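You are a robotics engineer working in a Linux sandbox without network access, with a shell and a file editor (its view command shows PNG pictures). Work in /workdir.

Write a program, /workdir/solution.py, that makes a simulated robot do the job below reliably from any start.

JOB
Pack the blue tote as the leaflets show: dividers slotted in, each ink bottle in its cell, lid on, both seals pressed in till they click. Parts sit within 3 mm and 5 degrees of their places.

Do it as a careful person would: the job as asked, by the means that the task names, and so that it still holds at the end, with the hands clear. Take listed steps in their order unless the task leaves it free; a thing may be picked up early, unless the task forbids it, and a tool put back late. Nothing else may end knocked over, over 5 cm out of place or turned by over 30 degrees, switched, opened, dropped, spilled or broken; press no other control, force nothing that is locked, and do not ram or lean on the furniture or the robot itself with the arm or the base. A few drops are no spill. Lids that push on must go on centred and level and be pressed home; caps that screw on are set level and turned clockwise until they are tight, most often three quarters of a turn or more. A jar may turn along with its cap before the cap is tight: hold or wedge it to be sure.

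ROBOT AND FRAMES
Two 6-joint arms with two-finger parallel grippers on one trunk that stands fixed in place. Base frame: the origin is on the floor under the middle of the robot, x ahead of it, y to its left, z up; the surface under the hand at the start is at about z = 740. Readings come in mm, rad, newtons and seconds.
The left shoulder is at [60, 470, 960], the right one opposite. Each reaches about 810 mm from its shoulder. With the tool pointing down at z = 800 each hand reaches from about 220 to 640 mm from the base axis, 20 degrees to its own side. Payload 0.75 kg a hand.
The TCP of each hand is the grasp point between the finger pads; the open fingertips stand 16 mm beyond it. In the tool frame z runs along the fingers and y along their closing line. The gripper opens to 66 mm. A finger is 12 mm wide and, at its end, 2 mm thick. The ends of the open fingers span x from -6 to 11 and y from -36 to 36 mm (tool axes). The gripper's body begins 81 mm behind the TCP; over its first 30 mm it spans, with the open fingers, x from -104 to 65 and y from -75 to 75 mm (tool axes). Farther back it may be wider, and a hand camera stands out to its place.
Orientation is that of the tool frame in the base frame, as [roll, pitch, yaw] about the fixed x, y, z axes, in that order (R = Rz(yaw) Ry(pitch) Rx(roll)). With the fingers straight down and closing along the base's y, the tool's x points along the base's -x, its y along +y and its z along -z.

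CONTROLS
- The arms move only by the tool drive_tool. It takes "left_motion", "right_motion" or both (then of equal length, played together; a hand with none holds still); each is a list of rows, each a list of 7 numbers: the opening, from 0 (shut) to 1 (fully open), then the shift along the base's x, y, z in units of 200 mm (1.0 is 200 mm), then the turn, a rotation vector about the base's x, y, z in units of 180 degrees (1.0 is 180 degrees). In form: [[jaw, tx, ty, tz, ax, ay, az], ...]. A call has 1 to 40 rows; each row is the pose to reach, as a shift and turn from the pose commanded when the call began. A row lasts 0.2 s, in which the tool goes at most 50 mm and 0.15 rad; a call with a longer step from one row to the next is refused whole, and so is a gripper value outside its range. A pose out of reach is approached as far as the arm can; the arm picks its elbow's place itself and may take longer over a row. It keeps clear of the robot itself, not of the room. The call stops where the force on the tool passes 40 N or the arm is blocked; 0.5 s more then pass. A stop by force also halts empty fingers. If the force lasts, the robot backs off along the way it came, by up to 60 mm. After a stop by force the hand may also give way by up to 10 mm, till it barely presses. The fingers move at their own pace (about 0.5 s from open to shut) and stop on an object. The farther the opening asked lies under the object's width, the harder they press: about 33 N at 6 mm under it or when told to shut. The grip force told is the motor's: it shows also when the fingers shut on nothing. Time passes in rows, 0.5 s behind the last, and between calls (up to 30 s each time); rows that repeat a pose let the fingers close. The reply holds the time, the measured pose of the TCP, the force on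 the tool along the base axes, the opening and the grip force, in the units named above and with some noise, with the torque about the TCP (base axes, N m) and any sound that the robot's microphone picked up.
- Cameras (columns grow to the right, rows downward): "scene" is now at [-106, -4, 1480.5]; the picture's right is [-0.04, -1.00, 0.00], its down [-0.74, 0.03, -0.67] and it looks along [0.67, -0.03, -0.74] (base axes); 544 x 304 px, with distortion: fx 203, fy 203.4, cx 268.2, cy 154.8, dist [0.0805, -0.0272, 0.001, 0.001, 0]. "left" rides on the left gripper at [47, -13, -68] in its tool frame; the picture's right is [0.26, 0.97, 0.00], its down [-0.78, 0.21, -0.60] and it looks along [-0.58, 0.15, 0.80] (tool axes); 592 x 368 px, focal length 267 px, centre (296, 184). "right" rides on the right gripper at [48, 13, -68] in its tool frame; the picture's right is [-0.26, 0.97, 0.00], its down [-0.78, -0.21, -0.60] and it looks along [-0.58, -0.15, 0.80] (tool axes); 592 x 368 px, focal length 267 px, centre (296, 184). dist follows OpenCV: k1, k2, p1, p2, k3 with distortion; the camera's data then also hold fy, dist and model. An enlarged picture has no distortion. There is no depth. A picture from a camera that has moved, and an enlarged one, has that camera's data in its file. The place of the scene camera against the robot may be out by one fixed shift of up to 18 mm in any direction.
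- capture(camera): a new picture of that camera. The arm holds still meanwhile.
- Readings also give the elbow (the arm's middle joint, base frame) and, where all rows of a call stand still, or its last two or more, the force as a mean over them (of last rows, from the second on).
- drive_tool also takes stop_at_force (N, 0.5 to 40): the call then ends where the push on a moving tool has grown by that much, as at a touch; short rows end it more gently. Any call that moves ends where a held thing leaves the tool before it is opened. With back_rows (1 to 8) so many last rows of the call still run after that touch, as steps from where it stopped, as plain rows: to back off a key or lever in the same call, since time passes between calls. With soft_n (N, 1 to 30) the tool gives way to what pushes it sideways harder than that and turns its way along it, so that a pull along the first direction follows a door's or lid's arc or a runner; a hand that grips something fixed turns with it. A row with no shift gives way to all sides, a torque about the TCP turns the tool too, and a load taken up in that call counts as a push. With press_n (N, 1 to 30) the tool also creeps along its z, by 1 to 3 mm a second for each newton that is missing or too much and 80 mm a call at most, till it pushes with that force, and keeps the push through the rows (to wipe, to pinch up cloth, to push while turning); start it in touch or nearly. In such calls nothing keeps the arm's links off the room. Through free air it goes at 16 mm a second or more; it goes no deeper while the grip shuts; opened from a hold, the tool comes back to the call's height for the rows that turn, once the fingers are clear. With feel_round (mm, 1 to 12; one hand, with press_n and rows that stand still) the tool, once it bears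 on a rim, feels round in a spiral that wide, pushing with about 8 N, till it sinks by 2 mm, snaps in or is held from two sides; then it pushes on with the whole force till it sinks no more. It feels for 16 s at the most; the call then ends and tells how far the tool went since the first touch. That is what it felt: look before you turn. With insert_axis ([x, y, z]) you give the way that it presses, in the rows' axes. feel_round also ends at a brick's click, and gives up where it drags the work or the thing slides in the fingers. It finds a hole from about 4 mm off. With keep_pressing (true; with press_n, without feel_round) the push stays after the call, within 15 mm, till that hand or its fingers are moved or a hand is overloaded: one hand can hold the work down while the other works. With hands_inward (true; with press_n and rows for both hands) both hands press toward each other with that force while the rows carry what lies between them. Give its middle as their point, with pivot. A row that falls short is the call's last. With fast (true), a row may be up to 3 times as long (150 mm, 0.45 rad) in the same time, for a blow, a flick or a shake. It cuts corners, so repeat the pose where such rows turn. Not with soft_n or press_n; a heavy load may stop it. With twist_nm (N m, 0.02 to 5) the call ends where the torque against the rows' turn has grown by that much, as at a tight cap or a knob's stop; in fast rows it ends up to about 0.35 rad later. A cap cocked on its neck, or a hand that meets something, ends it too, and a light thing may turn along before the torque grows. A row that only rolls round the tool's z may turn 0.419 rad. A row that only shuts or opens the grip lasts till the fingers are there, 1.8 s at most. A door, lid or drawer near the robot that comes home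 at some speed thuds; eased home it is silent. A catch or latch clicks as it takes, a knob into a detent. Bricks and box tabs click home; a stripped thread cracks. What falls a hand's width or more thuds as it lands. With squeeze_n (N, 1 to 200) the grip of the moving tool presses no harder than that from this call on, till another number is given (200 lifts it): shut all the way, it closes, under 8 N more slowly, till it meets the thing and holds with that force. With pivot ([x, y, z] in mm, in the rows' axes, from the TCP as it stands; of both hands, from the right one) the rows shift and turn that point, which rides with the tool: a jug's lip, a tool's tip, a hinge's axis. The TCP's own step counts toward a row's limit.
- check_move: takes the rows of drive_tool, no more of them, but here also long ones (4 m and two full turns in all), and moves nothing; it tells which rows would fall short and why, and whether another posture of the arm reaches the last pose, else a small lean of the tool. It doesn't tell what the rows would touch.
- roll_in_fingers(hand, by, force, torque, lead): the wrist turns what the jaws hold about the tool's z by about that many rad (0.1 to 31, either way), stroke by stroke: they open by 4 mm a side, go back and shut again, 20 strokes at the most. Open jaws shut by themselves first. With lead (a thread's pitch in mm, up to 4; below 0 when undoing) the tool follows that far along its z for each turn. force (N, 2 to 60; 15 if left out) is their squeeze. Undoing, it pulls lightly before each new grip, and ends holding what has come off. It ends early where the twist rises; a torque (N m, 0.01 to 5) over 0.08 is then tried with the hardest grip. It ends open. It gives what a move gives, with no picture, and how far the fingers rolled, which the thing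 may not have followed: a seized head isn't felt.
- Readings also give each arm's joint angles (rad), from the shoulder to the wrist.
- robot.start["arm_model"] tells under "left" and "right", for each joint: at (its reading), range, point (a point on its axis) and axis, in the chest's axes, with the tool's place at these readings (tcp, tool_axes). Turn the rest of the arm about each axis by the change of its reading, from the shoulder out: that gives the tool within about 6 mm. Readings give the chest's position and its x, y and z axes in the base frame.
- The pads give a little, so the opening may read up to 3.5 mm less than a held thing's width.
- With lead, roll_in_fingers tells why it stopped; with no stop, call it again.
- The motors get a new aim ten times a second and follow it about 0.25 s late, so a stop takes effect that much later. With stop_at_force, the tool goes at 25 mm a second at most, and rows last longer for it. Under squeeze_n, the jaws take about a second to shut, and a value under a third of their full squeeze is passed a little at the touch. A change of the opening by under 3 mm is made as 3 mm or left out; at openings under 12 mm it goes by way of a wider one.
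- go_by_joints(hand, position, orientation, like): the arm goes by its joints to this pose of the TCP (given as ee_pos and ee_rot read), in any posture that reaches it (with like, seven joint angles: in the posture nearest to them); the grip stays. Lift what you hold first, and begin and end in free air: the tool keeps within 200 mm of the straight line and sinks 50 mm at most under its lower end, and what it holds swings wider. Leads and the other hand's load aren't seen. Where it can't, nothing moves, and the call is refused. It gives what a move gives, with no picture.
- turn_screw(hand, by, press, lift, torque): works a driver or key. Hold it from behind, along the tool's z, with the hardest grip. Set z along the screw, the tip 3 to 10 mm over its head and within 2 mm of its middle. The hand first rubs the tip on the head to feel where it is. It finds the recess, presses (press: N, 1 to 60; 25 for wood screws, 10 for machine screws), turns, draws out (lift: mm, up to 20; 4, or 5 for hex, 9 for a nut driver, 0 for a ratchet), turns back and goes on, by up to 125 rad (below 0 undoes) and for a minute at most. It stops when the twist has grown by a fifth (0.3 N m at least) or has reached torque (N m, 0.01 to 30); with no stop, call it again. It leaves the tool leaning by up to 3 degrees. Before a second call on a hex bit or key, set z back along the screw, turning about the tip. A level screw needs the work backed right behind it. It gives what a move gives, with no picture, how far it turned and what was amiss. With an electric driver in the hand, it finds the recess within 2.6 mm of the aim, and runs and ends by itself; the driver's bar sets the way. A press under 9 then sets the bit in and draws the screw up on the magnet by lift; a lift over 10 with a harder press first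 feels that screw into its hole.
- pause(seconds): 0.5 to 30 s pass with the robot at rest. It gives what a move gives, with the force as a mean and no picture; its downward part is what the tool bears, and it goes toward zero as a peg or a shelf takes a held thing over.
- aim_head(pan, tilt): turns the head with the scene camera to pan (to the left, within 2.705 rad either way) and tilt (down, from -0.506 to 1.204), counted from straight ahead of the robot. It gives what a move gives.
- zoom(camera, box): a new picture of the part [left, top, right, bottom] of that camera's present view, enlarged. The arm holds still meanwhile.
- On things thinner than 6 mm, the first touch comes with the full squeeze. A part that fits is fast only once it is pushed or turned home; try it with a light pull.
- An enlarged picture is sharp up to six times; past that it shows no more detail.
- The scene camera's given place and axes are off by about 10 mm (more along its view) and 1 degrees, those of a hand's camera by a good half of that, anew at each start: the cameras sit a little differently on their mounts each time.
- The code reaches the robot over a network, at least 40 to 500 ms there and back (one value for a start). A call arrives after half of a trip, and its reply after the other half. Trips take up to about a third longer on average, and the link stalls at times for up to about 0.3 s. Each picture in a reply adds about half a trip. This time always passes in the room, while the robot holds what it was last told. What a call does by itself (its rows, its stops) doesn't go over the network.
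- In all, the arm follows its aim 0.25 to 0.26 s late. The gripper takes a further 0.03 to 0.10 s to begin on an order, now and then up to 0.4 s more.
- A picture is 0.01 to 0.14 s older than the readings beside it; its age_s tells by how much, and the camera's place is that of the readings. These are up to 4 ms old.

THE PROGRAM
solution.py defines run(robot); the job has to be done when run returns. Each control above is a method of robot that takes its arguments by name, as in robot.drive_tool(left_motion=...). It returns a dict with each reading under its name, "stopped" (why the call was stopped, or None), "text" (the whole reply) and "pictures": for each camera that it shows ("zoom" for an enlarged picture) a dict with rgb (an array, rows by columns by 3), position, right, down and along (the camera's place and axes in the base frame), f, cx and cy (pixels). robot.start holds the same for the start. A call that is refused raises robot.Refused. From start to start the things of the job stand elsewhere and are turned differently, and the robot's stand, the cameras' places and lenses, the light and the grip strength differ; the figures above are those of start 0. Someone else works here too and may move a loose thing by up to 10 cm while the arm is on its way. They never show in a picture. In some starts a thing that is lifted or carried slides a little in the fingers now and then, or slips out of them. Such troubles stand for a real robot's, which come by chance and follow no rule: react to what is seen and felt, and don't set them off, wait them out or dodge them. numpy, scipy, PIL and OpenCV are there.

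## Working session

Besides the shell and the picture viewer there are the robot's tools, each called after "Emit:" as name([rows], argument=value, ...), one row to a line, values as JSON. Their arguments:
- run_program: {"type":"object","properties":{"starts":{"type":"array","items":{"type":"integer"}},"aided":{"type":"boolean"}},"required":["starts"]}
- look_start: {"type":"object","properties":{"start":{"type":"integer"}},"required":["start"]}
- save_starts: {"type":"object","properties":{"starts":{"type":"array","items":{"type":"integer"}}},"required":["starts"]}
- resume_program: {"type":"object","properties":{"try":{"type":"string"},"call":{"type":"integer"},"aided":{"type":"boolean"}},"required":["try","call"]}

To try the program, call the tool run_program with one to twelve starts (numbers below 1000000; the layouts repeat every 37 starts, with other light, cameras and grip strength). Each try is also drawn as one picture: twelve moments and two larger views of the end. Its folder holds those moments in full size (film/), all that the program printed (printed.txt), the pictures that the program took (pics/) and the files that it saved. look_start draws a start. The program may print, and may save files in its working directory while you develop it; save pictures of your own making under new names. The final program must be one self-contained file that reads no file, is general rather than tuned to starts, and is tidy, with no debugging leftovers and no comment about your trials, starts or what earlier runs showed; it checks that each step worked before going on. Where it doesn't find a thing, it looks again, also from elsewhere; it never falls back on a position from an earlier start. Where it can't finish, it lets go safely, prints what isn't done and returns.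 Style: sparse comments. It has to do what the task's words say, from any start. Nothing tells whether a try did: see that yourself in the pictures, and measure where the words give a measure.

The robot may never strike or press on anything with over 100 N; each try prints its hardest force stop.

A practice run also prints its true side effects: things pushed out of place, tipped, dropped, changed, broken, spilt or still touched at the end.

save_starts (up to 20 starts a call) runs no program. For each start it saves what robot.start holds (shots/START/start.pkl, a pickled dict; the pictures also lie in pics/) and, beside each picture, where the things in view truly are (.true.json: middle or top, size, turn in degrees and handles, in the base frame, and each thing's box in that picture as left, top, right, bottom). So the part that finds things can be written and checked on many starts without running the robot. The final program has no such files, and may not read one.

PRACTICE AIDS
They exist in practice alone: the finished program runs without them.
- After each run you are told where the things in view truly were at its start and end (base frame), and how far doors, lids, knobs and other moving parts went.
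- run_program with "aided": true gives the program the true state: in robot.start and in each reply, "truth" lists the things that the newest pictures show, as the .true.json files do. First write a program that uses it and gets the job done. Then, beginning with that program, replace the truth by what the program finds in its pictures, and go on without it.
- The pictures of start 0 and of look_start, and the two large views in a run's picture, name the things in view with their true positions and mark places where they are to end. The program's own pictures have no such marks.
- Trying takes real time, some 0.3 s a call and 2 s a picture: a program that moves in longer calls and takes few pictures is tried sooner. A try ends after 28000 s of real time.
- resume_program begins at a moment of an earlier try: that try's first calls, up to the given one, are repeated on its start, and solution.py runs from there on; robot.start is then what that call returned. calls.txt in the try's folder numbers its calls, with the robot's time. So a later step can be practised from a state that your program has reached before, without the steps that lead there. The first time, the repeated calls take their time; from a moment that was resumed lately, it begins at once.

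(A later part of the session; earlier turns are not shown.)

```bash
cd /workdir && ls && wc -l src/*.py && cat src/a_base.py src/b_arm.py
```

```text
bak
dev
pics
runs
shots
solution.py
src
start0
   199 src/a_base.py
   144 src/b_arm.py
   188 src/c_shapes.py
   263 src/d_see.py
   406 src/e_plan.py
   425 src/f_room.py
   345 src/g_work.py
  1970 total
"""Packs the blue tote: dividers, ink bottles, lid and seals.

Poses are 4x4 matrices in the base frame (mm). Every part is located by fitting its known
shape to the edges in a picture; the same fits calibrate the arms and the cameras.
"""
import contextlib
import copy
import functools
import itertools

import cv2
import numpy as np
from numpy.linalg import inv
from scipy.spatial import ConvexHull
from scipy.spatial.transform import Rotation

TABLE = 740.0
HANDS = ("left", "right")
SIDE, OTHER = {"left": -1, "right": 1}, {"left": "right", "right": "left"}
X, Y, Z = np.eye(3)
DEG = np.pi / 180


class Trouble(Exception):
    """A step did not work."""


def must(done, otherwise):
    if not done:
        raise Trouble(otherwise)


# ---------------------------------------------------------------- geometry

def rx(a):
    c, s = np.cos(a), np.sin(a)
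    return np.array([[1, 0, 0], [0, c, -s], [0, s, c]])


def ry(a):
    c, s = np.cos(a), np.sin(a)
    return np.array([[c, 0, s], [0, 1, 0], [-s, 0, c]])


def rz(a):
    c, s = np.cos(a), np.sin(a)
    return np.array([[c, -s, 0], [s, c, 0], [0, 0, 1]])


def turn(v):
    return cv2.Rodrigues(np.array(v, float))[0]


def rotvec(R):
    v = 0.5 * np.array([R[2, 1] - R[1, 2], R[0, 2] - R[2, 0], R[1, 0] - R[0, 1]])
    s, c = np.linalg.norm(v), (np.trace(R) - 1) / 2
    if c < -0.9:
        return Rotation.from_matrix(R).as_rotvec()
    return v * (np.arctan2(s, c) / s if s > 1e-12 else 1)


def pose(p=(0, 0, 0), R=None):
    T = np.eye(4)
    T[:3, 3] = p
    if R is not None:
        T[:3, :3] = R
    return T


def flat(x, y, yaw, z=TABLE):
    return pose((x, y, z), rz(yaw))


def apply(T, P):
    return np.asarray(P, float) @ T[:3, :3].T + T[:3, 3]


def nudge(v):
    return pose(v[:3], turn(v[3:]))


def gap(A, B):
    """The shift and turn, in A's axes, that lead from A to B."""
    D = inv(A) @ B
    return np.r_[D[:3, 3], rotvec(D[:3, :3])]


def shifted(T, d):
    return pose(d) @ T


def yaw_of(T):
    return np.arctan2(T[1, 0], T[0, 0])


def wrap(a, period=2 * np.pi):
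    return (a + period / 2) % period - period / 2


def unit(v):
    v = np.asarray(v, float)
    return v / (np.linalg.norm(v, axis=-1, keepdims=True) + 1e-12)


def norm(v):
    return float(np.linalg.norm(v))


# ---------------------------------------------------------------- arm kinematics

SHOULDER = {"left": np.array([60.0, 470, 960]), "right": np.array([60.0, -470, 960])}
UPPER, FORE, HAND = float(np.hypot(60, 300)), 300.0, 199.8
CRANK = float(np.arctan2(60, 300))
TOOL_AXES = np.array([[0, 0, 1.0], [0, 1, 0], [-1, 0, 0]])
DOWN = np.diag([-1.0, 1, -1])
LOW = np.array([-2.0, -1.2, 0.2, -2.2, 0.2, -2.85])
HIGH = np.array([2.0, 1.19, 2.7, 2.2, 2.08, 2.85])


def links(hand, q):
    """Elbow, wrist and tool pose at the joint angles q."""
    side = SIDE[hand]
    base = rz(side * q[0])
    elbow = SHOULDER[hand] + base @ ry(q[1]) @ [60.0, 0, 300]
    fore = base @ ry(q[1] + q[2] - np.pi / 2)
    wrist = elbow + FORE * fore[:, 0]
    R = fore @ rx(side * q[3]) @ ry(q[4]) @ rx(side * q[5])
    return elbow, wrist, pose(wrist + HAND * R[:, 0], R @ TOOL_AXES)


def forward(hand, q):
    return links(hand, q)[2]


def inverses(hand, T):
    """Joint angles for a stack of tool poses, and how far the wrist lies from the shoulder."""
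    side = SIDE[hand]
    d = T[:, :3, 3] - HAND * T[:, :3, 2] - SHOULDER[hand].astype(T.dtype)
    span = np.sqrt(np.einsum("ij,ij->i", d, d))
    r = np.clip(span, 50, UPPER + FORE - 0.1)
    azimuth, rise = np.arctan2(d[:, 1], d[:, 0]), np.arctan2(d[:, 2], np.hypot(d[:, 0], d[:, 1]))
    q1 = np.pi / 2 - CRANK - rise - np.arccos((UPPER ** 2 + r ** 2 - FORE ** 2) / (2 * UPPER * r))
    pitch = np.arccos((FORE ** 2 + r ** 2 - UPPER ** 2) / (2 * FORE * r)) - rise
    ca, sa, cp, sp = np.cos(azimuth), np.sin(azimuth), np.cos(pitch), np.sin(pitch)
    fore = np.stack([ca * cp, sa * cp, -sp, -sa, ca, 0 * ca, ca * sp, sa * sp, cp], 1).reshape(-1, 3, 3)
    M = fore @ T[:, :3, :3]
    return np.c_[side * azimuth, q1, np.pi / 2 - q1 + pitch, side * np.arctan2(M[:, 1, 2], -M[:, 2, 2]),
                 np.arccos(np.clip(M[:, 0, 2], -1, 1)), side * np.arctan2(M[:, 0, 1], -M[:, 0, 0])], span


def inverse(hand, T):
    q, span = inverses(hand, T[None])
    return q[0] if span[0] < UPPER + FORE - 1 else None


def strain(hand, T):
    """How badly each pose suits the arm: 0 is at ease, infinite is out of reach."""
    d = T[:, :3, 3] - HAND * T[:, :3, 2] - SHOULDER[hand]
    near, cost = np.einsum("ij,ij->i", d, d) < 597 ** 2, np.full(len(T), np.inf, np.float32)
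    q, span = inverses(hand, T[near].astype(np.float32))
    limits = np.maximum(0, [(span - 540) / 40, (q[:, 1] - 1.12) / 0.045, (0.4 - q[:, 4]) / 0.15])
    ease = (limits ** 2).sum(0) + 0.15 * q[:, 3] ** 2 + 0.03 * q[:, 5] ** 2
    cost[near] = np.where(((q > LOW) & (q < HIGH)).all(1), ease, np.inf)
    return cost


def within_reach(hand, T, span=585):
    d = T[:3, 3] - HAND * T[:3, 2] - SHOULDER[hand]
    return shifted(T, -unit(d) * max(0, norm(d) - span))


def leaning(bearing, tilt, roll=0.0):
    """The tool points down, tilted towards the bearing; unrolled, its camera is underneath."""
    return rz(bearing) @ ry(-tilt) @ DOWN @ rz(roll)


def bearing_of(hand, p):
    return np.arctan2(p[1] - SHOULDER[hand][1], p[0] - SHOULDER[hand][0])


def jacobian(hand, q):
    """How the tool shifts and turns, in its own axes, with each joint."""
    T = forward(hand, q)
    return np.array([gap(T, forward(hand, q + 1e-5 * e)) / 1e-5 for e in np.eye(6)]).T


def loads(hand, q, extra=0.0):
    """Gravity's torque on each joint, in units of that on a level, stretched shoulder."""
    elbow, wrist, T = links(hand, q)
    side, shoulder = SIDE[hand], SHOULDER[hand]
    base = rz(side * q[0])
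    fore = base @ ry(q[1] + q[2] - np.pi / 2)
    grip = T[:3, 3] - 110 * T[:3, 2] - 10 * T[:3, 0]
    masses = [(0.7, 0.3 * shoulder + 0.7 * elbow, 1), (0.75, (elbow + wrist) / 2, 2),
              (0.8, grip, 5), (extra, T[:3, 3], 5)]
    joints = [(shoulder, side * Z), (shoulder, base[:, 1]), (elbow, base[:, 1]), (wrist, side * fore[:, 0]),
              (wrist, (fore @ rx(side * q[3]))[:, 1]), (wrist, side * T[:3, 2])]
    return np.array([sum(m * (a[1] * (p[0] - o[0]) - a[0] * (p[1] - o[1])) for m, p, last in masses if j <= last)
                     for j, (o, a) in enumerate(joints)]) / 1000


# ---------------------------------------------------------------- one arm

SAG = np.array([0, 30, 24, 110, 90, 0]) * 1e-3
PLAY = np.array([4.4, 10.8, 7.5, 2.8, 3.4, 4.5]) * 1e-3
CLOSE = np.array([0.8, 1.0, 1.5, 2.5, 2.5, 4]) * 1e-3
WANDER = np.array([0.6] * 3 + [0.002] * 3)
READING = np.array([0.1] * 3 + [0.0006] * 3)
LIMITS = np.array([[-3.0, -1.7, 0.06, -3.0, 0.1, -3.04], [3.0, 1.21, 3.0, 3.0, 2.17, 3.04]])
OPEN = 66.0


def told(reply, hand):
    return pose(reply[hand + "_ee_pos"], Rotation.from_euler("xyz", reply[hand + "_ee_rot"]).as_matrix())


def euler(T):
    return [float(a) for a in Rotation.from_matrix(T[:3, :3]).as_euler("xyz")]


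def line(A, B, step=6.0):
    d, w = B[:3, 3] - A[:3, 3], rotvec(B[:3, :3] @ A[:3, :3].T)
    n = int(max(norm(d) / step, norm(w) * 400 / step)) + 1
    return [pose(A[:3, 3] + d * t, turn(w * t) @ A[:3, :3]) for t in np.arange(1, n + 1) / n]


class Arm:
    """Each joint sags under its load and lags by its play; both are learnt and commanded ahead."""

    def __init__(self, robot, hand):
        self.robot, self.hand = robot, hand
        self.offset = np.zeros(6)
        self.jaw, self.load, self.snapped = OPEN, 0.0, False
        self.give = np.c_[SAG, PLAY, np.zeros(6)]
        self.doubt = np.array([np.diag([0.2 * s, 0.25 * p, 0.002]) ** 2 for s, p in zip(SAG, PLAY)])
        self.read(robot.start)
        self.aim, self.adrift = self.q - self.sag(self.q), True

    def read(self, reply):
        q = np.delete(np.array(reply[self.hand + "_joint angles"], float), 2)
        J = jacobian(self.hand, q) / READING[:, None]
        self.q = q + np.linalg.solve(J.T @ J + np.eye(6) / 0.001 ** 2, J.T @ (gap(forward(self.hand, q), told(reply, self.hand)) / READING))
        self.width = float(reply[self.hand + "_gripper_width"])
        self.force = np.array(reply[self.hand + "_ft_force"], float)
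        self.text = reply["text"]
        self.snapped |= any(sound in str(reply.get("heard")) for sound in ("snap", "click"))

    def tool(self):
        return forward(self.hand, self.q + self.offset)

    def joints(self, T):
        q = inverse(self.hand, T)
        must(q is not None, "a pose is out of reach")
        return np.clip(q - self.offset, LIMITS[0], LIMITS[1])

    def sag(self, q):
        return self.give[:, 0] * loads(self.hand, q, self.load) + self.give[:, 2]

    def home(self, q):
        """Goes to q by the joints, which also makes the commanded pose known again."""
        aim = q - self.sag(q)
        T = forward(self.hand, aim)
        self.read(self.robot.go_by_joints(hand=self.hand, position=[float(v) for v in T[:3, 3]], orientation=euler(T),
                                          like=[float(a) for a in np.insert(aim, 2, 0)]))
        self.aim, self.adrift = aim, False

    def send(self, aims, **options):
        """Plays joint commands as rows; tells whether they all ran."""
        rows, last, before = [], self.aim, forward(self.hand, self.aim)
        for aim in aims:
            T = forward(self.hand, aim)
            d = gap(before, T)
            n = int(max(norm(d[:3]) / 44, norm(d[3:]) / 0.13)) + 1
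            rows += [last + (aim - last) * (i + 1) / n for i in range(n)]
            last, before = aim, T
        for i in range(0, len(rows), 40):
            origin, motion = forward(self.hand, self.aim), []
            for aim in rows[i:i + 40]:
                T = forward(self.hand, aim)
                step = np.r_[(T[:3, 3] - origin[:3, 3]) / 200, rotvec(T[:3, :3] @ origin[:3, :3].T) / np.pi]
                motion.append([self.jaw / OPEN] + [float(v) for v in step])
            reply = self.robot.drive_tool(**{self.hand + "_motion": motion}, **options)
            self.read(reply)
            if reply["stopped"] or "out of reach" in self.text:
                self.aim, self.adrift = self.q - ("measured one" not in str(reply["stopped"])) * self.sag(self.q), True
                return False
            self.aim = aim
        return True

    def follow(self, path, learn=True, hold=2):
        """Leads the joints through path, one point a row, and ends with the play relaxed."""
        start, mark, way, aims = self.q, self.q.copy(), np.zeros(6), []
        for i, q in enumerate(path):
            ahead = path[min(i + 1, len(path) - 1)]
            moving = np.abs(ahead - mark) > CLOSE
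            way = np.where(moving, np.sign(ahead - mark), way)
            mark = np.where(moving, ahead, mark)
            if i == 0:
                aims.append(start - self.sag(start) + 0.8 * way * self.give[:, 1])
            aims.append(q - self.sag(q) + way * self.give[:, 1])
        end, peak = path[-1], aims[-1]
        if not self.send(aims + [peak] * hold + [end - self.sag(end)]):
            return False
        if learn and not self.adrift:
            noise = 1e-6 + ((np.linalg.pinv(jacobian(self.hand, end)) * WANDER) ** 2).sum(1)
            for j in np.flatnonzero(np.abs(end - start) > 0.015):
                row = np.array([loads(self.hand, end, self.load)[j], -way[j], 1])
                P = self.doubt[j] + np.diag([0, 0.03 * PLAY[j], 2e-4]) ** 2
                gain = P @ row / (row @ P @ row + noise[j])
                self.give[j] += gain * np.clip(self.q[j] - peak[j] - row @ self.give[j], -0.008, 0.008)
                self.doubt[j] = P - np.outer(gain, row @ P)
        return True

    def swing(self, *goals, pace=30.0):
        """Through joint positions, in free air."""
        path, q = [], self.q
        for goal in goals:
            poses = [forward(self.hand, q + (goal - q) * t) for t in np.linspace(0, 1, 5)]
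            steps = [gap(a, b) for a, b in zip(poses, poses[1:])]
            n = int(sum(max(norm(d[:3]), 300 * norm(d[3:])) for d in steps) / pace * 1.3) + 2
            t = np.arange(1, n + 1) / n
            path += [q + (goal - q) * s for s in 0.5 * t + 0.25 * (1 - np.cos(np.pi * t))]
            q = goal
        return self.follow(path)

    def slide(self, T, step=6.0, learn=True):
        """Straight to the tool pose T."""
        return self.follow([self.joints(P) for P in line(self.tool(), T, step)], learn)

    def settle(self, T, within=0.7, tries=6, point=(0, 0, 0), learn=True):
        """Corrects till the given point of the tool is where T has it; height counts half."""
        goal, extra = self.joints(T), np.zeros(6)
        for i in range(tries + 1):
            miss = apply(self.tool(), point) - apply(T, point)
            if i == tries or norm(miss * [1, 1, 0.5]) < within * (1 + 0.1 * i) and norm(gap(T, self.tool())[3:]) < 0.015:
                return miss
            self.follow([goal + extra], learn, hold=1)
            extra += 0.25 * (goal - self.q)

    def grip(self, opening, rows=4, **options):
        self.jaw = float(np.clip(opening, 0, OPEN))
        self.send([self.aim] * rows, **options)
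        return self.width
```

```bash
cd /workdir && cat src/c_shapes.py src/d_see.py
```

```text
# ---------------------------------------------------------------- shapes

class Solid:
    """A convex body."""

    def __init__(self, corners):
        self.corners = np.array(corners, float)
        self.hull = ConvexHull(self.corners)
        self.planes = np.unique(self.hull.equations.round(5), axis=0)
        self.middle = (self.corners.min(0) + self.corners.max(0)) / 2
        self.radius = np.linalg.norm(self.corners - self.middle, axis=1).max()

    def distance(self, P):
        return (P @ self.planes[:, :3].T + self.planes[:, 3]).max(-1)

    def hides(self, eye, P, grow):
        a, b = (Q @ self.planes[:, :3].T + self.planes[:, 3] - grow for Q in (eye, P))
        t = a / np.where(a == b, 1e-9, a - b)
        enter, leave = np.where(a > 0, t, 0).max(1), np.where(b > 0, t, 1).min(1)
        return (enter < leave) & ~((a > 0) & (b > 0)).any(1)

    def skin(self, step):
        """Points on the surface, about step apart."""
        P = []
        for tri in self.corners[self.hull.simplices]:
            n = int(np.ptp(tri, axis=0).max() / step * 2) + 1
            P.append(np.array([(i, j, n - i - j) for i in range(n + 1) for j in range(n + 1 - i)]) @ tri / n)
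        P = np.vstack([self.corners] + P)
        return P[np.unique(np.round(P / step), axis=0, return_index=True)[1]]


def block(xs, ys, zs):
    return Solid(list(itertools.product(xs, ys, zs)))


def lathe(profile):
    return Solid([(r * np.cos(a), r * np.sin(a), z) for r, z in profile for a in np.arange(16) * np.pi / 8])


def stroke(a, b, outward, step=5.0):
    """Edge samples: point, direction, and the way that leads off the face."""
    a, b = np.array(a, float), np.array(b, float)
    n = max(1, round(norm(b - a) / step))
    return np.array([np.r_[a + (b - a) * (i + 0.5) / n, unit(b - a), outward] for i in range(n)])


def rims(corners, across, step=4.0):
    """Both rims of a plate, each sample with the normals of its two faces; the corners run round across."""
    corners, rows = np.array(corners, float), []
    for a, b in zip(corners, np.roll(corners, -1, 0)):
        side = unit(np.cross(b - a, across))
        for d in (across, -across):
            samples = stroke(a + d, b + d, unit(side + unit(d)), step)
            rows.append(np.c_[samples, np.tile(np.r_[side, unit(d)], (len(samples), 1))])
    return np.vstack(rows)


def slab(hx, hy, low, high, step=5.0):
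    return rims([(x, y, (low + high) / 2) for x, y in ((-hx, -hy), (hx, -hy), (hx, hy), (-hx, hy))], Z * (high - low) / 2, step)


def frame(hx, hy, z, way=1, step=5.0):
    return np.vstack([stroke((-hx, s * hy, z), (hx, s * hy, z), s * way * Y, step) for s in (1, -1)]
                     + [stroke((s * hx, -hy, z), (s * hx, hy, z), s * way * X, step) for s in (1, -1)])


def ring(r, z, x=0.0, way=1, n=24):
    a = np.arange(n) * 2 * np.pi / n
    c, s, o = np.cos(a), np.sin(a), np.zeros(n)
    return np.c_[x + r * c, r * s, o + z, -s, c, o, way * c, way * s, o]


def outline(profile, eye, step):
    """The silhouette of a convex turned body as seen from eye."""
    r, z = np.array([(0, profile[0][1])] + profile + [(0, profile[-1][1])], float).T
    normal = unit(np.c_[np.diff(z), -np.diff(r)])
    cos = (r[1:] - normal[:, 1] * (eye[2] - z[1:]) / np.maximum(normal[:, 0], 1e-9)) / np.hypot(eye[0], eye[1])
    limit, rows = np.arccos(np.clip(cos, -1, 1)), []
    for i in range(1, len(profile) + 1):
        for s in (1, -1):
            n = int(abs(limit[i] - limit[i - 1]) * r[i] / step)
            out = unit(normal[i] + normal[i - 1])
            rows += [(s * (limit[i - 1] + (limit[i] - limit[i - 1]) * (k + 0.5) / n), r[i], z[i], 0, 1, 0, *out) for k in range(n)]
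            dr, dz = r[i + 1] - r[i], z[i + 1] - z[i]
            n = max(1, round(np.hypot(dr, dz) / step)) if 0 < limit[i] < np.pi and dz else 0
            rows += [(s * limit[i], r[i] + dr * (k + 0.5) / n, z[i] + dz * (k + 0.5) / n, dr, 0, dz, *normal[i]) for k in range(n)]
    a, r, z, dr, da, dz, nr, nz = np.reshape(rows, (-1, 8)).T
    c, s = np.cos(a + np.arctan2(eye[1], eye[0])), np.sin(a + np.arctan2(eye[1], eye[0]))
    return np.c_[r * c, r * s, z, unit(np.c_[dr * c - da * s, dr * s + da * c, dz]), nr * c, nr * s, nz]


class Shape:
    def __init__(self, name, colour, solids, edges=(), plates=(), profiles=(), step=3.0, label=()):
        self.name, self.colour, self.solids, self.profiles, self.step = name, colour, solids, profiles, step
        self.tints, self.label = [colour] * bool(colour) + ["grey"] * bool(label), np.vstack([np.zeros((0, 9)), *label])
        self.lines, self.plates = np.vstack([np.zeros((0, 9)), *edges]), np.vstack([np.zeros((0, 15)), *plates])
        self.corners = np.vstack([s.corners for s in solids])
        self.middle = (self.corners.min(0) + self.corners.max(0)) / 2
        self.radius = np.linalg.norm(self.corners - self.middle, axis=1).max()
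        self.turns = np.array([pose(R=rz(a)) for a in np.linspace(0, 2 * np.pi, 24 if profiles else 2, False)])

    def skin(self):
        return np.vstack([s.skin(min(10, self.radius / 5)) for s in self.solids])

    def core(self):
        """Points a little inside the surface."""
        P = np.vstack([s.middle + 0.7 * (s.skin(self.radius / 5) - s.middle) for s in self.solids])
        return P[::len(P) // 120 + 1]

    def edges(self, eye):
        P, ray = self.plates, eye - self.plates[:, :3]
        contour = (P[:, 9:12] * ray).sum(1) * (P[:, 12:] * ray).sum(1) < 0
        facing = (unit(eye - self.label[:, :3]) * unit(self.label[:, :3] * [1, 1, 0])).sum(1) > 0.2
        return np.vstack([self.lines, P[contour, :9], self.label[facing]] + [outline(p, eye, self.step) for p in self.profiles])

    def hides(self, eye, P, grow):
        hit = np.zeros(len(P), bool)
        rays = unit(P - eye)
        for s in self.solids:
            near = ~hit & (np.linalg.norm(np.cross(rays, s.middle - eye), axis=1) < s.radius + 2 * abs(grow))
            if near.any():
                hit[near] = s.hides(eye, P[near], grow)
        return hit


RIM, FLOOR, HOLE, PITCH = 86.0, 4.0, 147.0, 64.0
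SIGNS = list(itertools.product((1, -1), repeat=2))

TOTE = Shape("tote", "blue",
             [block((-132, 132), (-68, 68), (0, FLOOR))]
             + [block((-134, 134), (64 * s, 70 * s), (0, RIM)) for s in (1, -1)]
             + [block((128 * s, 134 * s), (-70, 70), (0, RIM)) for s in (1, -1)]
             + [block((134 * s, 162 * s), (-40, 40), (RIM - 8, RIM)) for s in (1, -1)],
             [frame(128, 64, RIM, -1)]
             + [stroke((-134, 70 * s, RIM), (134, 70 * s, RIM), s * Y) for s in (1, -1)]
             + [stroke((162 * s, -40, RIM), (162 * s, 40, RIM), s * X) for s in (1, -1)]
             + [stroke((136 * s, 40 * t, RIM), (162 * s, 40 * t, RIM), t * Y) for s, t in SIGNS]
             + [stroke((134 * s, 42 * t, RIM), (134 * s, 70 * t, RIM), s * X) for s, t in SIGNS])

BODY = [(25, 0), (26, 1.2), (26, 44), (24.6, 47), (20, 50), (13, 53.5)]
CAP = [(15, 53.3), (15, 72.6)]
LABEL = [np.c_[ring(26.35, z, n=48)[:, :6], [way * Z] * 48] for z, way in ((11.3, -1), (31.9, 1))]
BOTTLE = {c: Shape(c + " bottle", c, [lathe(BODY), lathe(CAP)], profiles=[BODY, CAP], label=LABEL)
          for c in ("green", "yellow", "black", "red")}
BOTTLES = tuple(BOTTLE.values())
HEAD, STEM = [(9, 16), (9, 30.4), (7.6, 32)], [(1.5, 0), (3, 3), (3, 16)]
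SEAL = Shape("seal", "orange", [lathe(HEAD), lathe(STEM)], profiles=[HEAD, STEM], step=1.2)
LID = Shape("lid", "grey", [block((-162, 162), (-70, 70), (6, 10)), block((-45, 45), (-7.3, 7.3), (10, 34)),
                            block((-127, 127), (-63, 63), (0, 6))],
            [frame(44.5, 6.3, 33), ring(4.2, 10, HOLE, -1, 12), ring(4.2, 10, -HOLE, -1, 12)], [slab(162, 70, 6, 10)])
RACK = Shape("rack", "card", [block((-150, 150), (-50, 50), (0, 8))]
             + [block((x - 6, x + 6), (-48, 48), (8, 20)) for x in (-113, -39, 39, 113)], plates=[slab(150, 50, 0, 8)])
HOLDER = Shape("holder", "card", [block((-48, 48), (-17, 17), (0, 22))], plates=[slab(48, 17, 0, 22, 3)])


def divider(name, half, bottom, top):
    corners = [(-half, 8), (3 - half, 0), *bottom, (half - 3, 0), (half, 8), (half, 52), *top, (-half, 52)]
    solid = Solid([(x, y, z) for x, z in corners for y in (-2, 2)])
    return Shape(name, "card", [solid], plates=[rims([(x, 0, z) for x, z in corners], -2 * Y, 3)])


LONG = divider("long divider", 125, [], [(x + d, z) for x in (PITCH, 0, -PITCH)
                                         for d, z in ((4, 52), (2.4, 49), (2.4, 26), (-2.4, 26), (-2.4, 49), (-4, 52))])
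SHORT = divider("short divider", 61, [(-4.5, 0), (-2.4, 3), (-2.4, 27), (2.4, 27), (2.4, 3), (4.5, 0)], [])
DIVIDERS = (LONG, SHORT)
TRUNK = Shape("trunk", None, [block((-300, 177), (-640, 640), (700, 838))])

FINGER = [(x, y, z) for xs, ys, z in (((-2, 8), (0, 1.5), 15.5), ((-21.5, 18), (0, 25), -40)) for x in xs for y in ys]
KNUCKLE = [(x, y, z) for xs, ys, z in (((-20, 18), (0, 23), -35), ((-26, 28), (0, 28), -48), ((-28, 28), (0, 30), -81))
           for x in xs for y in ys]
HOUSING = [block((-30, 30), (-75, 75), (-111, -81)), block((-104, -30), (-24, 24), (-135, -81)),
           block((-35, 35), (-35, 35), (-200, -111)), block((30, 66), (-26, 26), (-100, -68))]


@functools.lru_cache(None)
def gripper(opening, fingers_only=False):
    solids, edges = [] if fingers_only else list(HOUSING), []
    for s in (1, -1):
        place = lambda p: (p[0], s * (opening / 2 + p[1]), p[2])
        solids += [Solid([place(p) for p in part]) for part in (FINGER, KNUCKLE)]
        edges += [stroke(place((8.44, 2.33, 14)), place((13.63, 13.93, -12)), s * Y, 1.5),
                  stroke(place((-1, 0, 15.5)), place((7, 0, 15.5)), Z, 1.0),
                  stroke(place((-2.49, 0.14, 13)), place((-14.46, 3.49, -20)), -s * Y, 1.5)]
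    return Shape("gripper", None, solids, edges)


# ---------------------------------------------------------------- pictures

# Each colour is a stretch in (log red/green, log blue/green), with its width.
HUES = {"table": ((0.24, -0.05), (0.40, -0.12), 0.10), "red": ((0.62, -0.05), (1.7, -0.2), 0.16),
        "orange": ((0.6, -0.42), (1.0, -1.6), 0.19), "card": ((0.11, -0.28), (0.33, -0.68), 0.15),
        "yellow": ((0.05, -0.5), (0.3, -2.0), 0.17), "green": ((-0.35, -0.22), (-1.3, -0.8), 0.19),
        "blue": ((-0.15, 0.09), (-0.5, 0.32), 0.13), "grey": ((0.02, 0.0), (-0.08, 0.02), 0.11)}
TABLE_HUE = np.array([0.30, -0.08])


def chroma(rgb):
    level = np.log(np.asarray(rgb, np.float32) + 6)
    return level[..., ::2] - level[..., 1:2]


def hue_charts():
    """For each colour, how well each hue fits it, on a grid of 0.01 from -3 on."""
    hue, like = np.stack(np.meshgrid(*[np.arange(-3, 3, 0.01)] * 2), -1), {}
    for colour, (a, b, width) in HUES.items():
        along = np.subtract(b, a)
        t = np.clip((hue - a) @ along / (along @ along), 0, 1)
        like[colour] = 1 / (1 + (((hue - a - t[..., None] * along) / width) ** 2).sum(-1) ** 2)
    best = np.max(list(like.values()), 0)
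    return {colour: (v * v / best).astype(np.float32) for colour, v in like.items()}


CHARTS = hue_charts()


def lookup(image, uv):
    at = (uv - 0.5).astype(np.float32)
    return cv2.remap(image, at[..., 0], at[..., 1], cv2.INTER_LINEAR, borderMode=cv2.BORDER_REPLICATE)


def camera_of(picture):
    u, _, v = np.linalg.svd(np.c_[picture["right"], picture["down"], picture["along"]])
    return pose(picture["position"], u @ v)


class View:
    """A picture, its camera's pose, and the bodies that stood in the room at the time."""

    def __init__(self, picture, camera, q=None):
        self.rgb = np.asarray(picture["rgb"], np.float32)
        self.f, self.centre = picture["f"], np.array([picture["cx"], picture["cy"]])
        self.size = np.array(self.rgb.shape[1::-1])
        self.camera, self.q, self.pose = camera, q, camera_of(picture)
        self.bodies, self.cast, self.level, self.maps = [], np.zeros(2, np.float32), 160.0, {}
        self.vague, self.trimmed = [], False

    def project(self, P):
        C = (np.asarray(P, float) - self.pose[:3, 3]) @ self.pose[:3, :3]
        return self.centre + self.f * C[..., :2] / np.maximum(C[..., 2:], 5)

    def inside(self, uv, margin=2):
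        return ((uv > margin) & (uv < self.size - margin)).all(-1)

    def covered(self, P, but=None, grow=1.0):
        hit = np.zeros(len(P), bool)
        for owner, shape, T in self.bodies:
            if owner is not but:
                hit |= shape.hides(apply(inv(T), self.pose[:3, 3]), apply(inv(T), P), grow + 4 * (owner in self.vague))
        return hit

    def blot(self, image, P):
        """Clears the image where the convex body with these corners shows."""
        C = apply(inv(self.pose), P)
        ahead, behind = C[C[:, 2] > 10], C[C[:, 2] <= 10]
        if len(ahead):
            C = np.vstack([ahead] + [a + (b - a) * (a[2] - 10) / (a[2] - b[2]) for a in ahead for b in behind])
            uv = self.centre + self.f * C[:, :2] / C[:, 2:]
            outline = cv2.convexHull(np.clip(uv, -30000, 30000).astype(np.int32))
            cv2.fillConvexPoly(image, outline, 0)
            cv2.polylines(image, [outline], True, 0, 3)

    def member(self, colour):
        if colour not in self.maps:
            rgb = cv2.GaussianBlur(self.rgb, (0, 0), 0.7)
            like = lookup(CHARTS["grey" if colour == "black" else colour], (chroma(rgb) - self.cast + 3) * 100)
            if colour == "black":
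                like = np.maximum(like / (1 + (rgb[..., 0] / (1.5 * self.level)) ** 8), 1 / (1 + (rgb.max(2) / (0.3 * self.level)) ** 6))
            self.maps[colour] = like
        return self.maps[colour]

    def steps(self, uv, normal, reach, tints, keep=4):
        """The strongest colour steps along each normal: their places and how much they look like the part's edge."""
        s = np.arange(-reach - 2, reach + 2.1, 0.5)
        rays, side = uv[:, None] + s[:, None] * normal[:, None], normal[:, None, ::-1] * [1, -1]
        rgb = sum(lookup(self.rgb, rays + k * side) for k in (-1.5, 0, 1.5)) / 3
        g = np.linalg.norm(rgb[:, 2:] - rgb[:, :-2], axis=2)
        a, b, c = g[:, 2:-4], g[:, 3:-3], g[:, 4:-2]
        weight = np.where((b >= a) & (b > c), b * b / (b * b + 60), 0)
        if tints:
            glare = np.clip((rgb.min(2) - 160) / 50, 0, 1)
            own, light = np.max([glare] + [lookup(self.member(colour), rays) for colour in tints], 0), rgb.sum(2)
            darker = np.where(light[:, 7:-1] < light[:, 1:-7], 0.9, 0.4)
            weight = weight * (0.1 + 0.9 * np.sqrt(own[:, 1:-7])) * np.maximum(1 - own[:, 7:-1], darker)
        place = s[4:-4] + np.clip(0.25 * (a - c) / np.minimum(a - 2 * b + c, -1e-6), -0.25, 0.25)
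        best = np.argsort(-(weight + 1e-4 * b * (weight > 0)), 1)[:, :keep]
        return np.take_along_axis(place, best, 1), np.take_along_axis(weight, best, 1)


class Fit:
    """The pose of a shape that best explains the edges in some views, given a prior pose and its covariance."""

    def __init__(self, shape, prior, doubt, views, but=None):
        self.shape, self.views, self.but = shape, views, but
        w, V = np.linalg.eigh(doubt)
        self.root = V * np.sqrt(np.maximum(w, 1e-12))
        self.pose, self.count, self.expected, self.share, self.info = prior, 0, 0, 0.0, np.zeros((6, 6))
        self.matched = [0] * len(views)
        rng = np.random.default_rng(0)
        for reach, blur, draws in ((1, 0.3, 2500), (0.5, 0.15, 1500), (0.15, 0.06, 0), (0.05, 0, 0), (0, 0, 0)):
            rows = [r for r in (self.sample(k, reach) for k in range(len(views))) if r]
            if not rows:
                self.count, self.share = 0, 0.0
                return
            J, place, weight, spread, source = (np.concatenate(c) for c in zip(*rows))
            A, width = J @ self.root, np.maximum(0.6, blur * spread)
            trust = np.minimum(1, 25 / np.bincount(source)[source])
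            back = np.linalg.solve(self.root, gap(self.pose, prior))
            starts = [np.zeros(6)]
            if draws:
                tries, some = rng.normal(size=(draws, 6)) * 1.15 * reach, slice(None, None, len(A) // 100 + 1)
                miss = ((place[some] - (tries @ A[some].T)[..., None]) / width[some, None]).astype(np.float32)
                starts += list(tries[np.argsort(-(weight[some] / (1 + miss * miss) ** 2).max(2).sum(1))[:10]])
            _, z, pull = max((self.climb(z, A, place, weight, width, trust, back) for z in starts), key=lambda r: r[0])
            self.pose = self.pose @ nudge(self.root @ z)
        good = pull > 0.45
        self.count, self.expected, self.share = int(good.sum()), len(good), float(good.mean())
        self.matched = [int(good[source == k].sum()) for k in range(len(views))]
        self.info = (J.T * good * trust) @ J / 0.5 ** 2
        self.doubt = self.root @ inv(self.root.T @ self.info @ self.root + np.eye(6)) @ self.root.T

    def sure(self, least=14):
        return self.count >= least and self.share > (0.7 if self.shape in (TOTE, LID) else 0.5)

    def visible(self, view):
        eye = apply(inv(self.pose), view.pose[:3, 3])
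        E = self.shape.edges(eye)
        P = apply(self.pose, E[:, :3])
        seen = view.inside(view.project(P))
        if self.shape.colour:
            seen &= ~self.shape.hides(eye, E[:, :3], -0.4) & ~view.covered(P, self.but)
        return E[seen]

    def sample(self, k, reach):
        view = self.views[k]
        E = self.visible(view)
        if len(E) < 4:
            return None
        at = lambda P, T=self.pose: view.project(apply(T, P))
        uv = at(E[:, :3])
        normal = unit(at(E[:, :3] + 0.1 * E[:, 3:6]) - uv)[:, ::-1] * [1, -1]
        normal *= np.where(((at(E[:, :3] + 0.1 * E[:, 6:]) - uv) * normal).sum(1) < 0, -1, 1)[:, None]
        J = np.array([((at(E[:, :3], self.pose @ nudge(1e-4 * e)) - uv) * normal).sum(1) / 1e-4 for e in np.eye(6)]).T
        spread = np.minimum(np.linalg.norm(J @ self.root, axis=1), 20)
        span = int(3 + 2.7 * reach * np.percentile(spread, 90))
        return (J, *view.steps(uv, normal, span, self.shape.tints), spread, np.full(len(E), k))

    @staticmethod
    def climb(z, A, place, weight, width, trust, back):
        for i in range(10):
            sigma = np.maximum(0.6, width * max(0.45, 0.85 ** i))
            like = weight * np.exp(-0.5 * ((place - (A @ z)[:, None]) / sigma[:, None]) ** 2)
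            share = like / (like.sum(1, keepdims=True) + 0.15)
            scale = trust / sigma ** 2
            z = np.linalg.solve((A.T * share.sum(1) * scale) @ A + np.eye(6), A.T @ ((share * place).sum(1) * scale) + back)
        return like.max(1) @ trust - 0.15 * norm(z - back) ** 2, z, share.max(1)


def spread(x, y, z, about_x, about_y, about_z):
    """A covariance from standard deviations in mm and degrees."""
    return np.diag([x, y, z, about_x * DEG, about_y * DEG, about_z * DEG]) ** 2


def resting(thing, mm, deg, lean=0.15):
    """The covariance, in its own frame, of a thing that may have slid and turned on a level surface, or in its slot."""
    if thing.shape in DIVIDERS:
        return spread(mm, 0.3, 0.5, 0.7, 0.15, 0.15)
    return moved(spread(mm, mm, 0.6, lean, lean, deg), inv(pose(apply(thing.pose, thing.shape.middle))) @ thing.pose)


def moved(doubt, T):
    """The covariance of a frame that rides at T on the frame with the given one."""
    J = np.array([gap(T, nudge(1e-5 * e) @ T) / 1e-5 for e in np.eye(6)]).T
    return J @ doubt @ J.T


# ---------------------------------------------------------------- calibration

class Rig:
    """Joint offsets, camera mounts and the scene camera's error, solved from views of the tote and the fingers."""

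    SLOT = {"left": np.arange(12), "right": np.arange(12, 24), "scene": np.arange(24, 30), "tote": np.arange(30, 33)}
    PRIOR = np.array(([1.2 * DEG, 0.5 * DEG, 0.6 * DEG, 2 * DEG, 2 * DEG, 3 * DEG] + [4, 4, 9] + [0.7 * DEG] * 3) * 2
                     + [13, 13, 20] + [0.9 * DEG] * 3 + [40, 40, 5 * DEG])

    def __init__(self, start):
        self.mount = {hand: inv(told(start, hand)) @ camera_of(start["pictures"][hand]) for hand in HANDS}
        self.x, self.doubt, self.seen = np.zeros(33), np.diag(self.PRIOR ** 2), []
        self.head = self.anchor = np.eye(4)
        self.mean, self.weight = self.x, inv(self.doubt)

    def moor(self, anchor):
        """Keeps what is learnt, and goes on with the tote standing near a new anchor."""
        self.doubt[30:], self.doubt[:, 30:] = 0, 0
        self.doubt[30:, 30:] = np.diag(self.PRIOR[30:] ** 2)
        self.x = np.r_[self.x[:30], 0, 0, 0]
        self.anchor, self.mean, self.weight, self.seen = anchor, self.x, inv(self.doubt), []

    def offset(self, hand):
        return self.x[self.SLOT[hand][:6]]

    def lens(self, hand, x=None):
        return self.mount[hand] @ nudge((self.x if x is None else x)[self.SLOT[hand][6:]])

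    def camera(self, name, q, x=None):
        x = self.x if x is None else x
        if name == "scene":
            return self.head @ nudge(x[24:30])
        return forward(name, q + x[self.SLOT[name][:6]]) @ self.lens(name, x)

    def tote(self, x=None):
        return self.anchor @ flat(*(self.x if x is None else x)[30:], 0)

    def predict(self, name, q, fingers, x):
        return inv(self.lens(name, x)) if fingers else inv(self.camera(name, q, x)) @ self.tote(x)

    def slopes(self, name, q, fingers):
        T, J = self.predict(name, q, fingers, self.x), np.zeros((6, 33))
        for i in np.r_[self.SLOT[name], self.SLOT["tote"]]:
            J[:, i] = gap(T, self.predict(name, q, fingers, self.x + 1e-5 * (np.arange(33) == i))) / 1e-5
        return T, J

    def learn(self, view, thing):
        """Fits the tote or the view's own fingers and takes the result in."""
        shape = thing.shape
        key = view.camera, view.q, shape is not TOTE
        T, J = self.slopes(*key)
        fit = Fit(shape, view.pose @ T, 1.5 * J @ self.doubt @ J.T + spread(1, 1, 1, 0.3, 0.3, 0.3), [view], thing)
        if fit.share < 0.6 or fit.count < 40:
            return False
        T = inv(view.pose) @ fit.pose
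        jitter = spread(0.03, 0.03, 0.03, 0.02, 0.02, 0.02)
        if view.camera in HANDS and shape is TOTE:
            jitter += J[:, self.SLOT[view.camera][:6]] @ J[:, self.SLOT[view.camera][:6]].T * 6e-4 ** 2
        self.seen.append((key, T, np.linalg.solve(np.eye(6) + fit.info @ jitter, fit.info)))
        self.solve()
        return True

    def solve(self):
        for i in range(2):
            H, g = self.weight, self.weight @ (self.mean - self.x)
            for k, (key, T, info) in enumerate(self.seen):
                now, J = self.slopes(*key)
                miss = gap(now, T)
                w = 1.0 if i == 0 and k == len(self.seen) - 1 else 1 / (1 + miss @ info @ miss / 40)
                H, g = H + w * J.T @ info @ J, g + w * J.T @ info @ miss
            self.doubt = inv(H)
            self.x = self.x + self.doubt @ g
```

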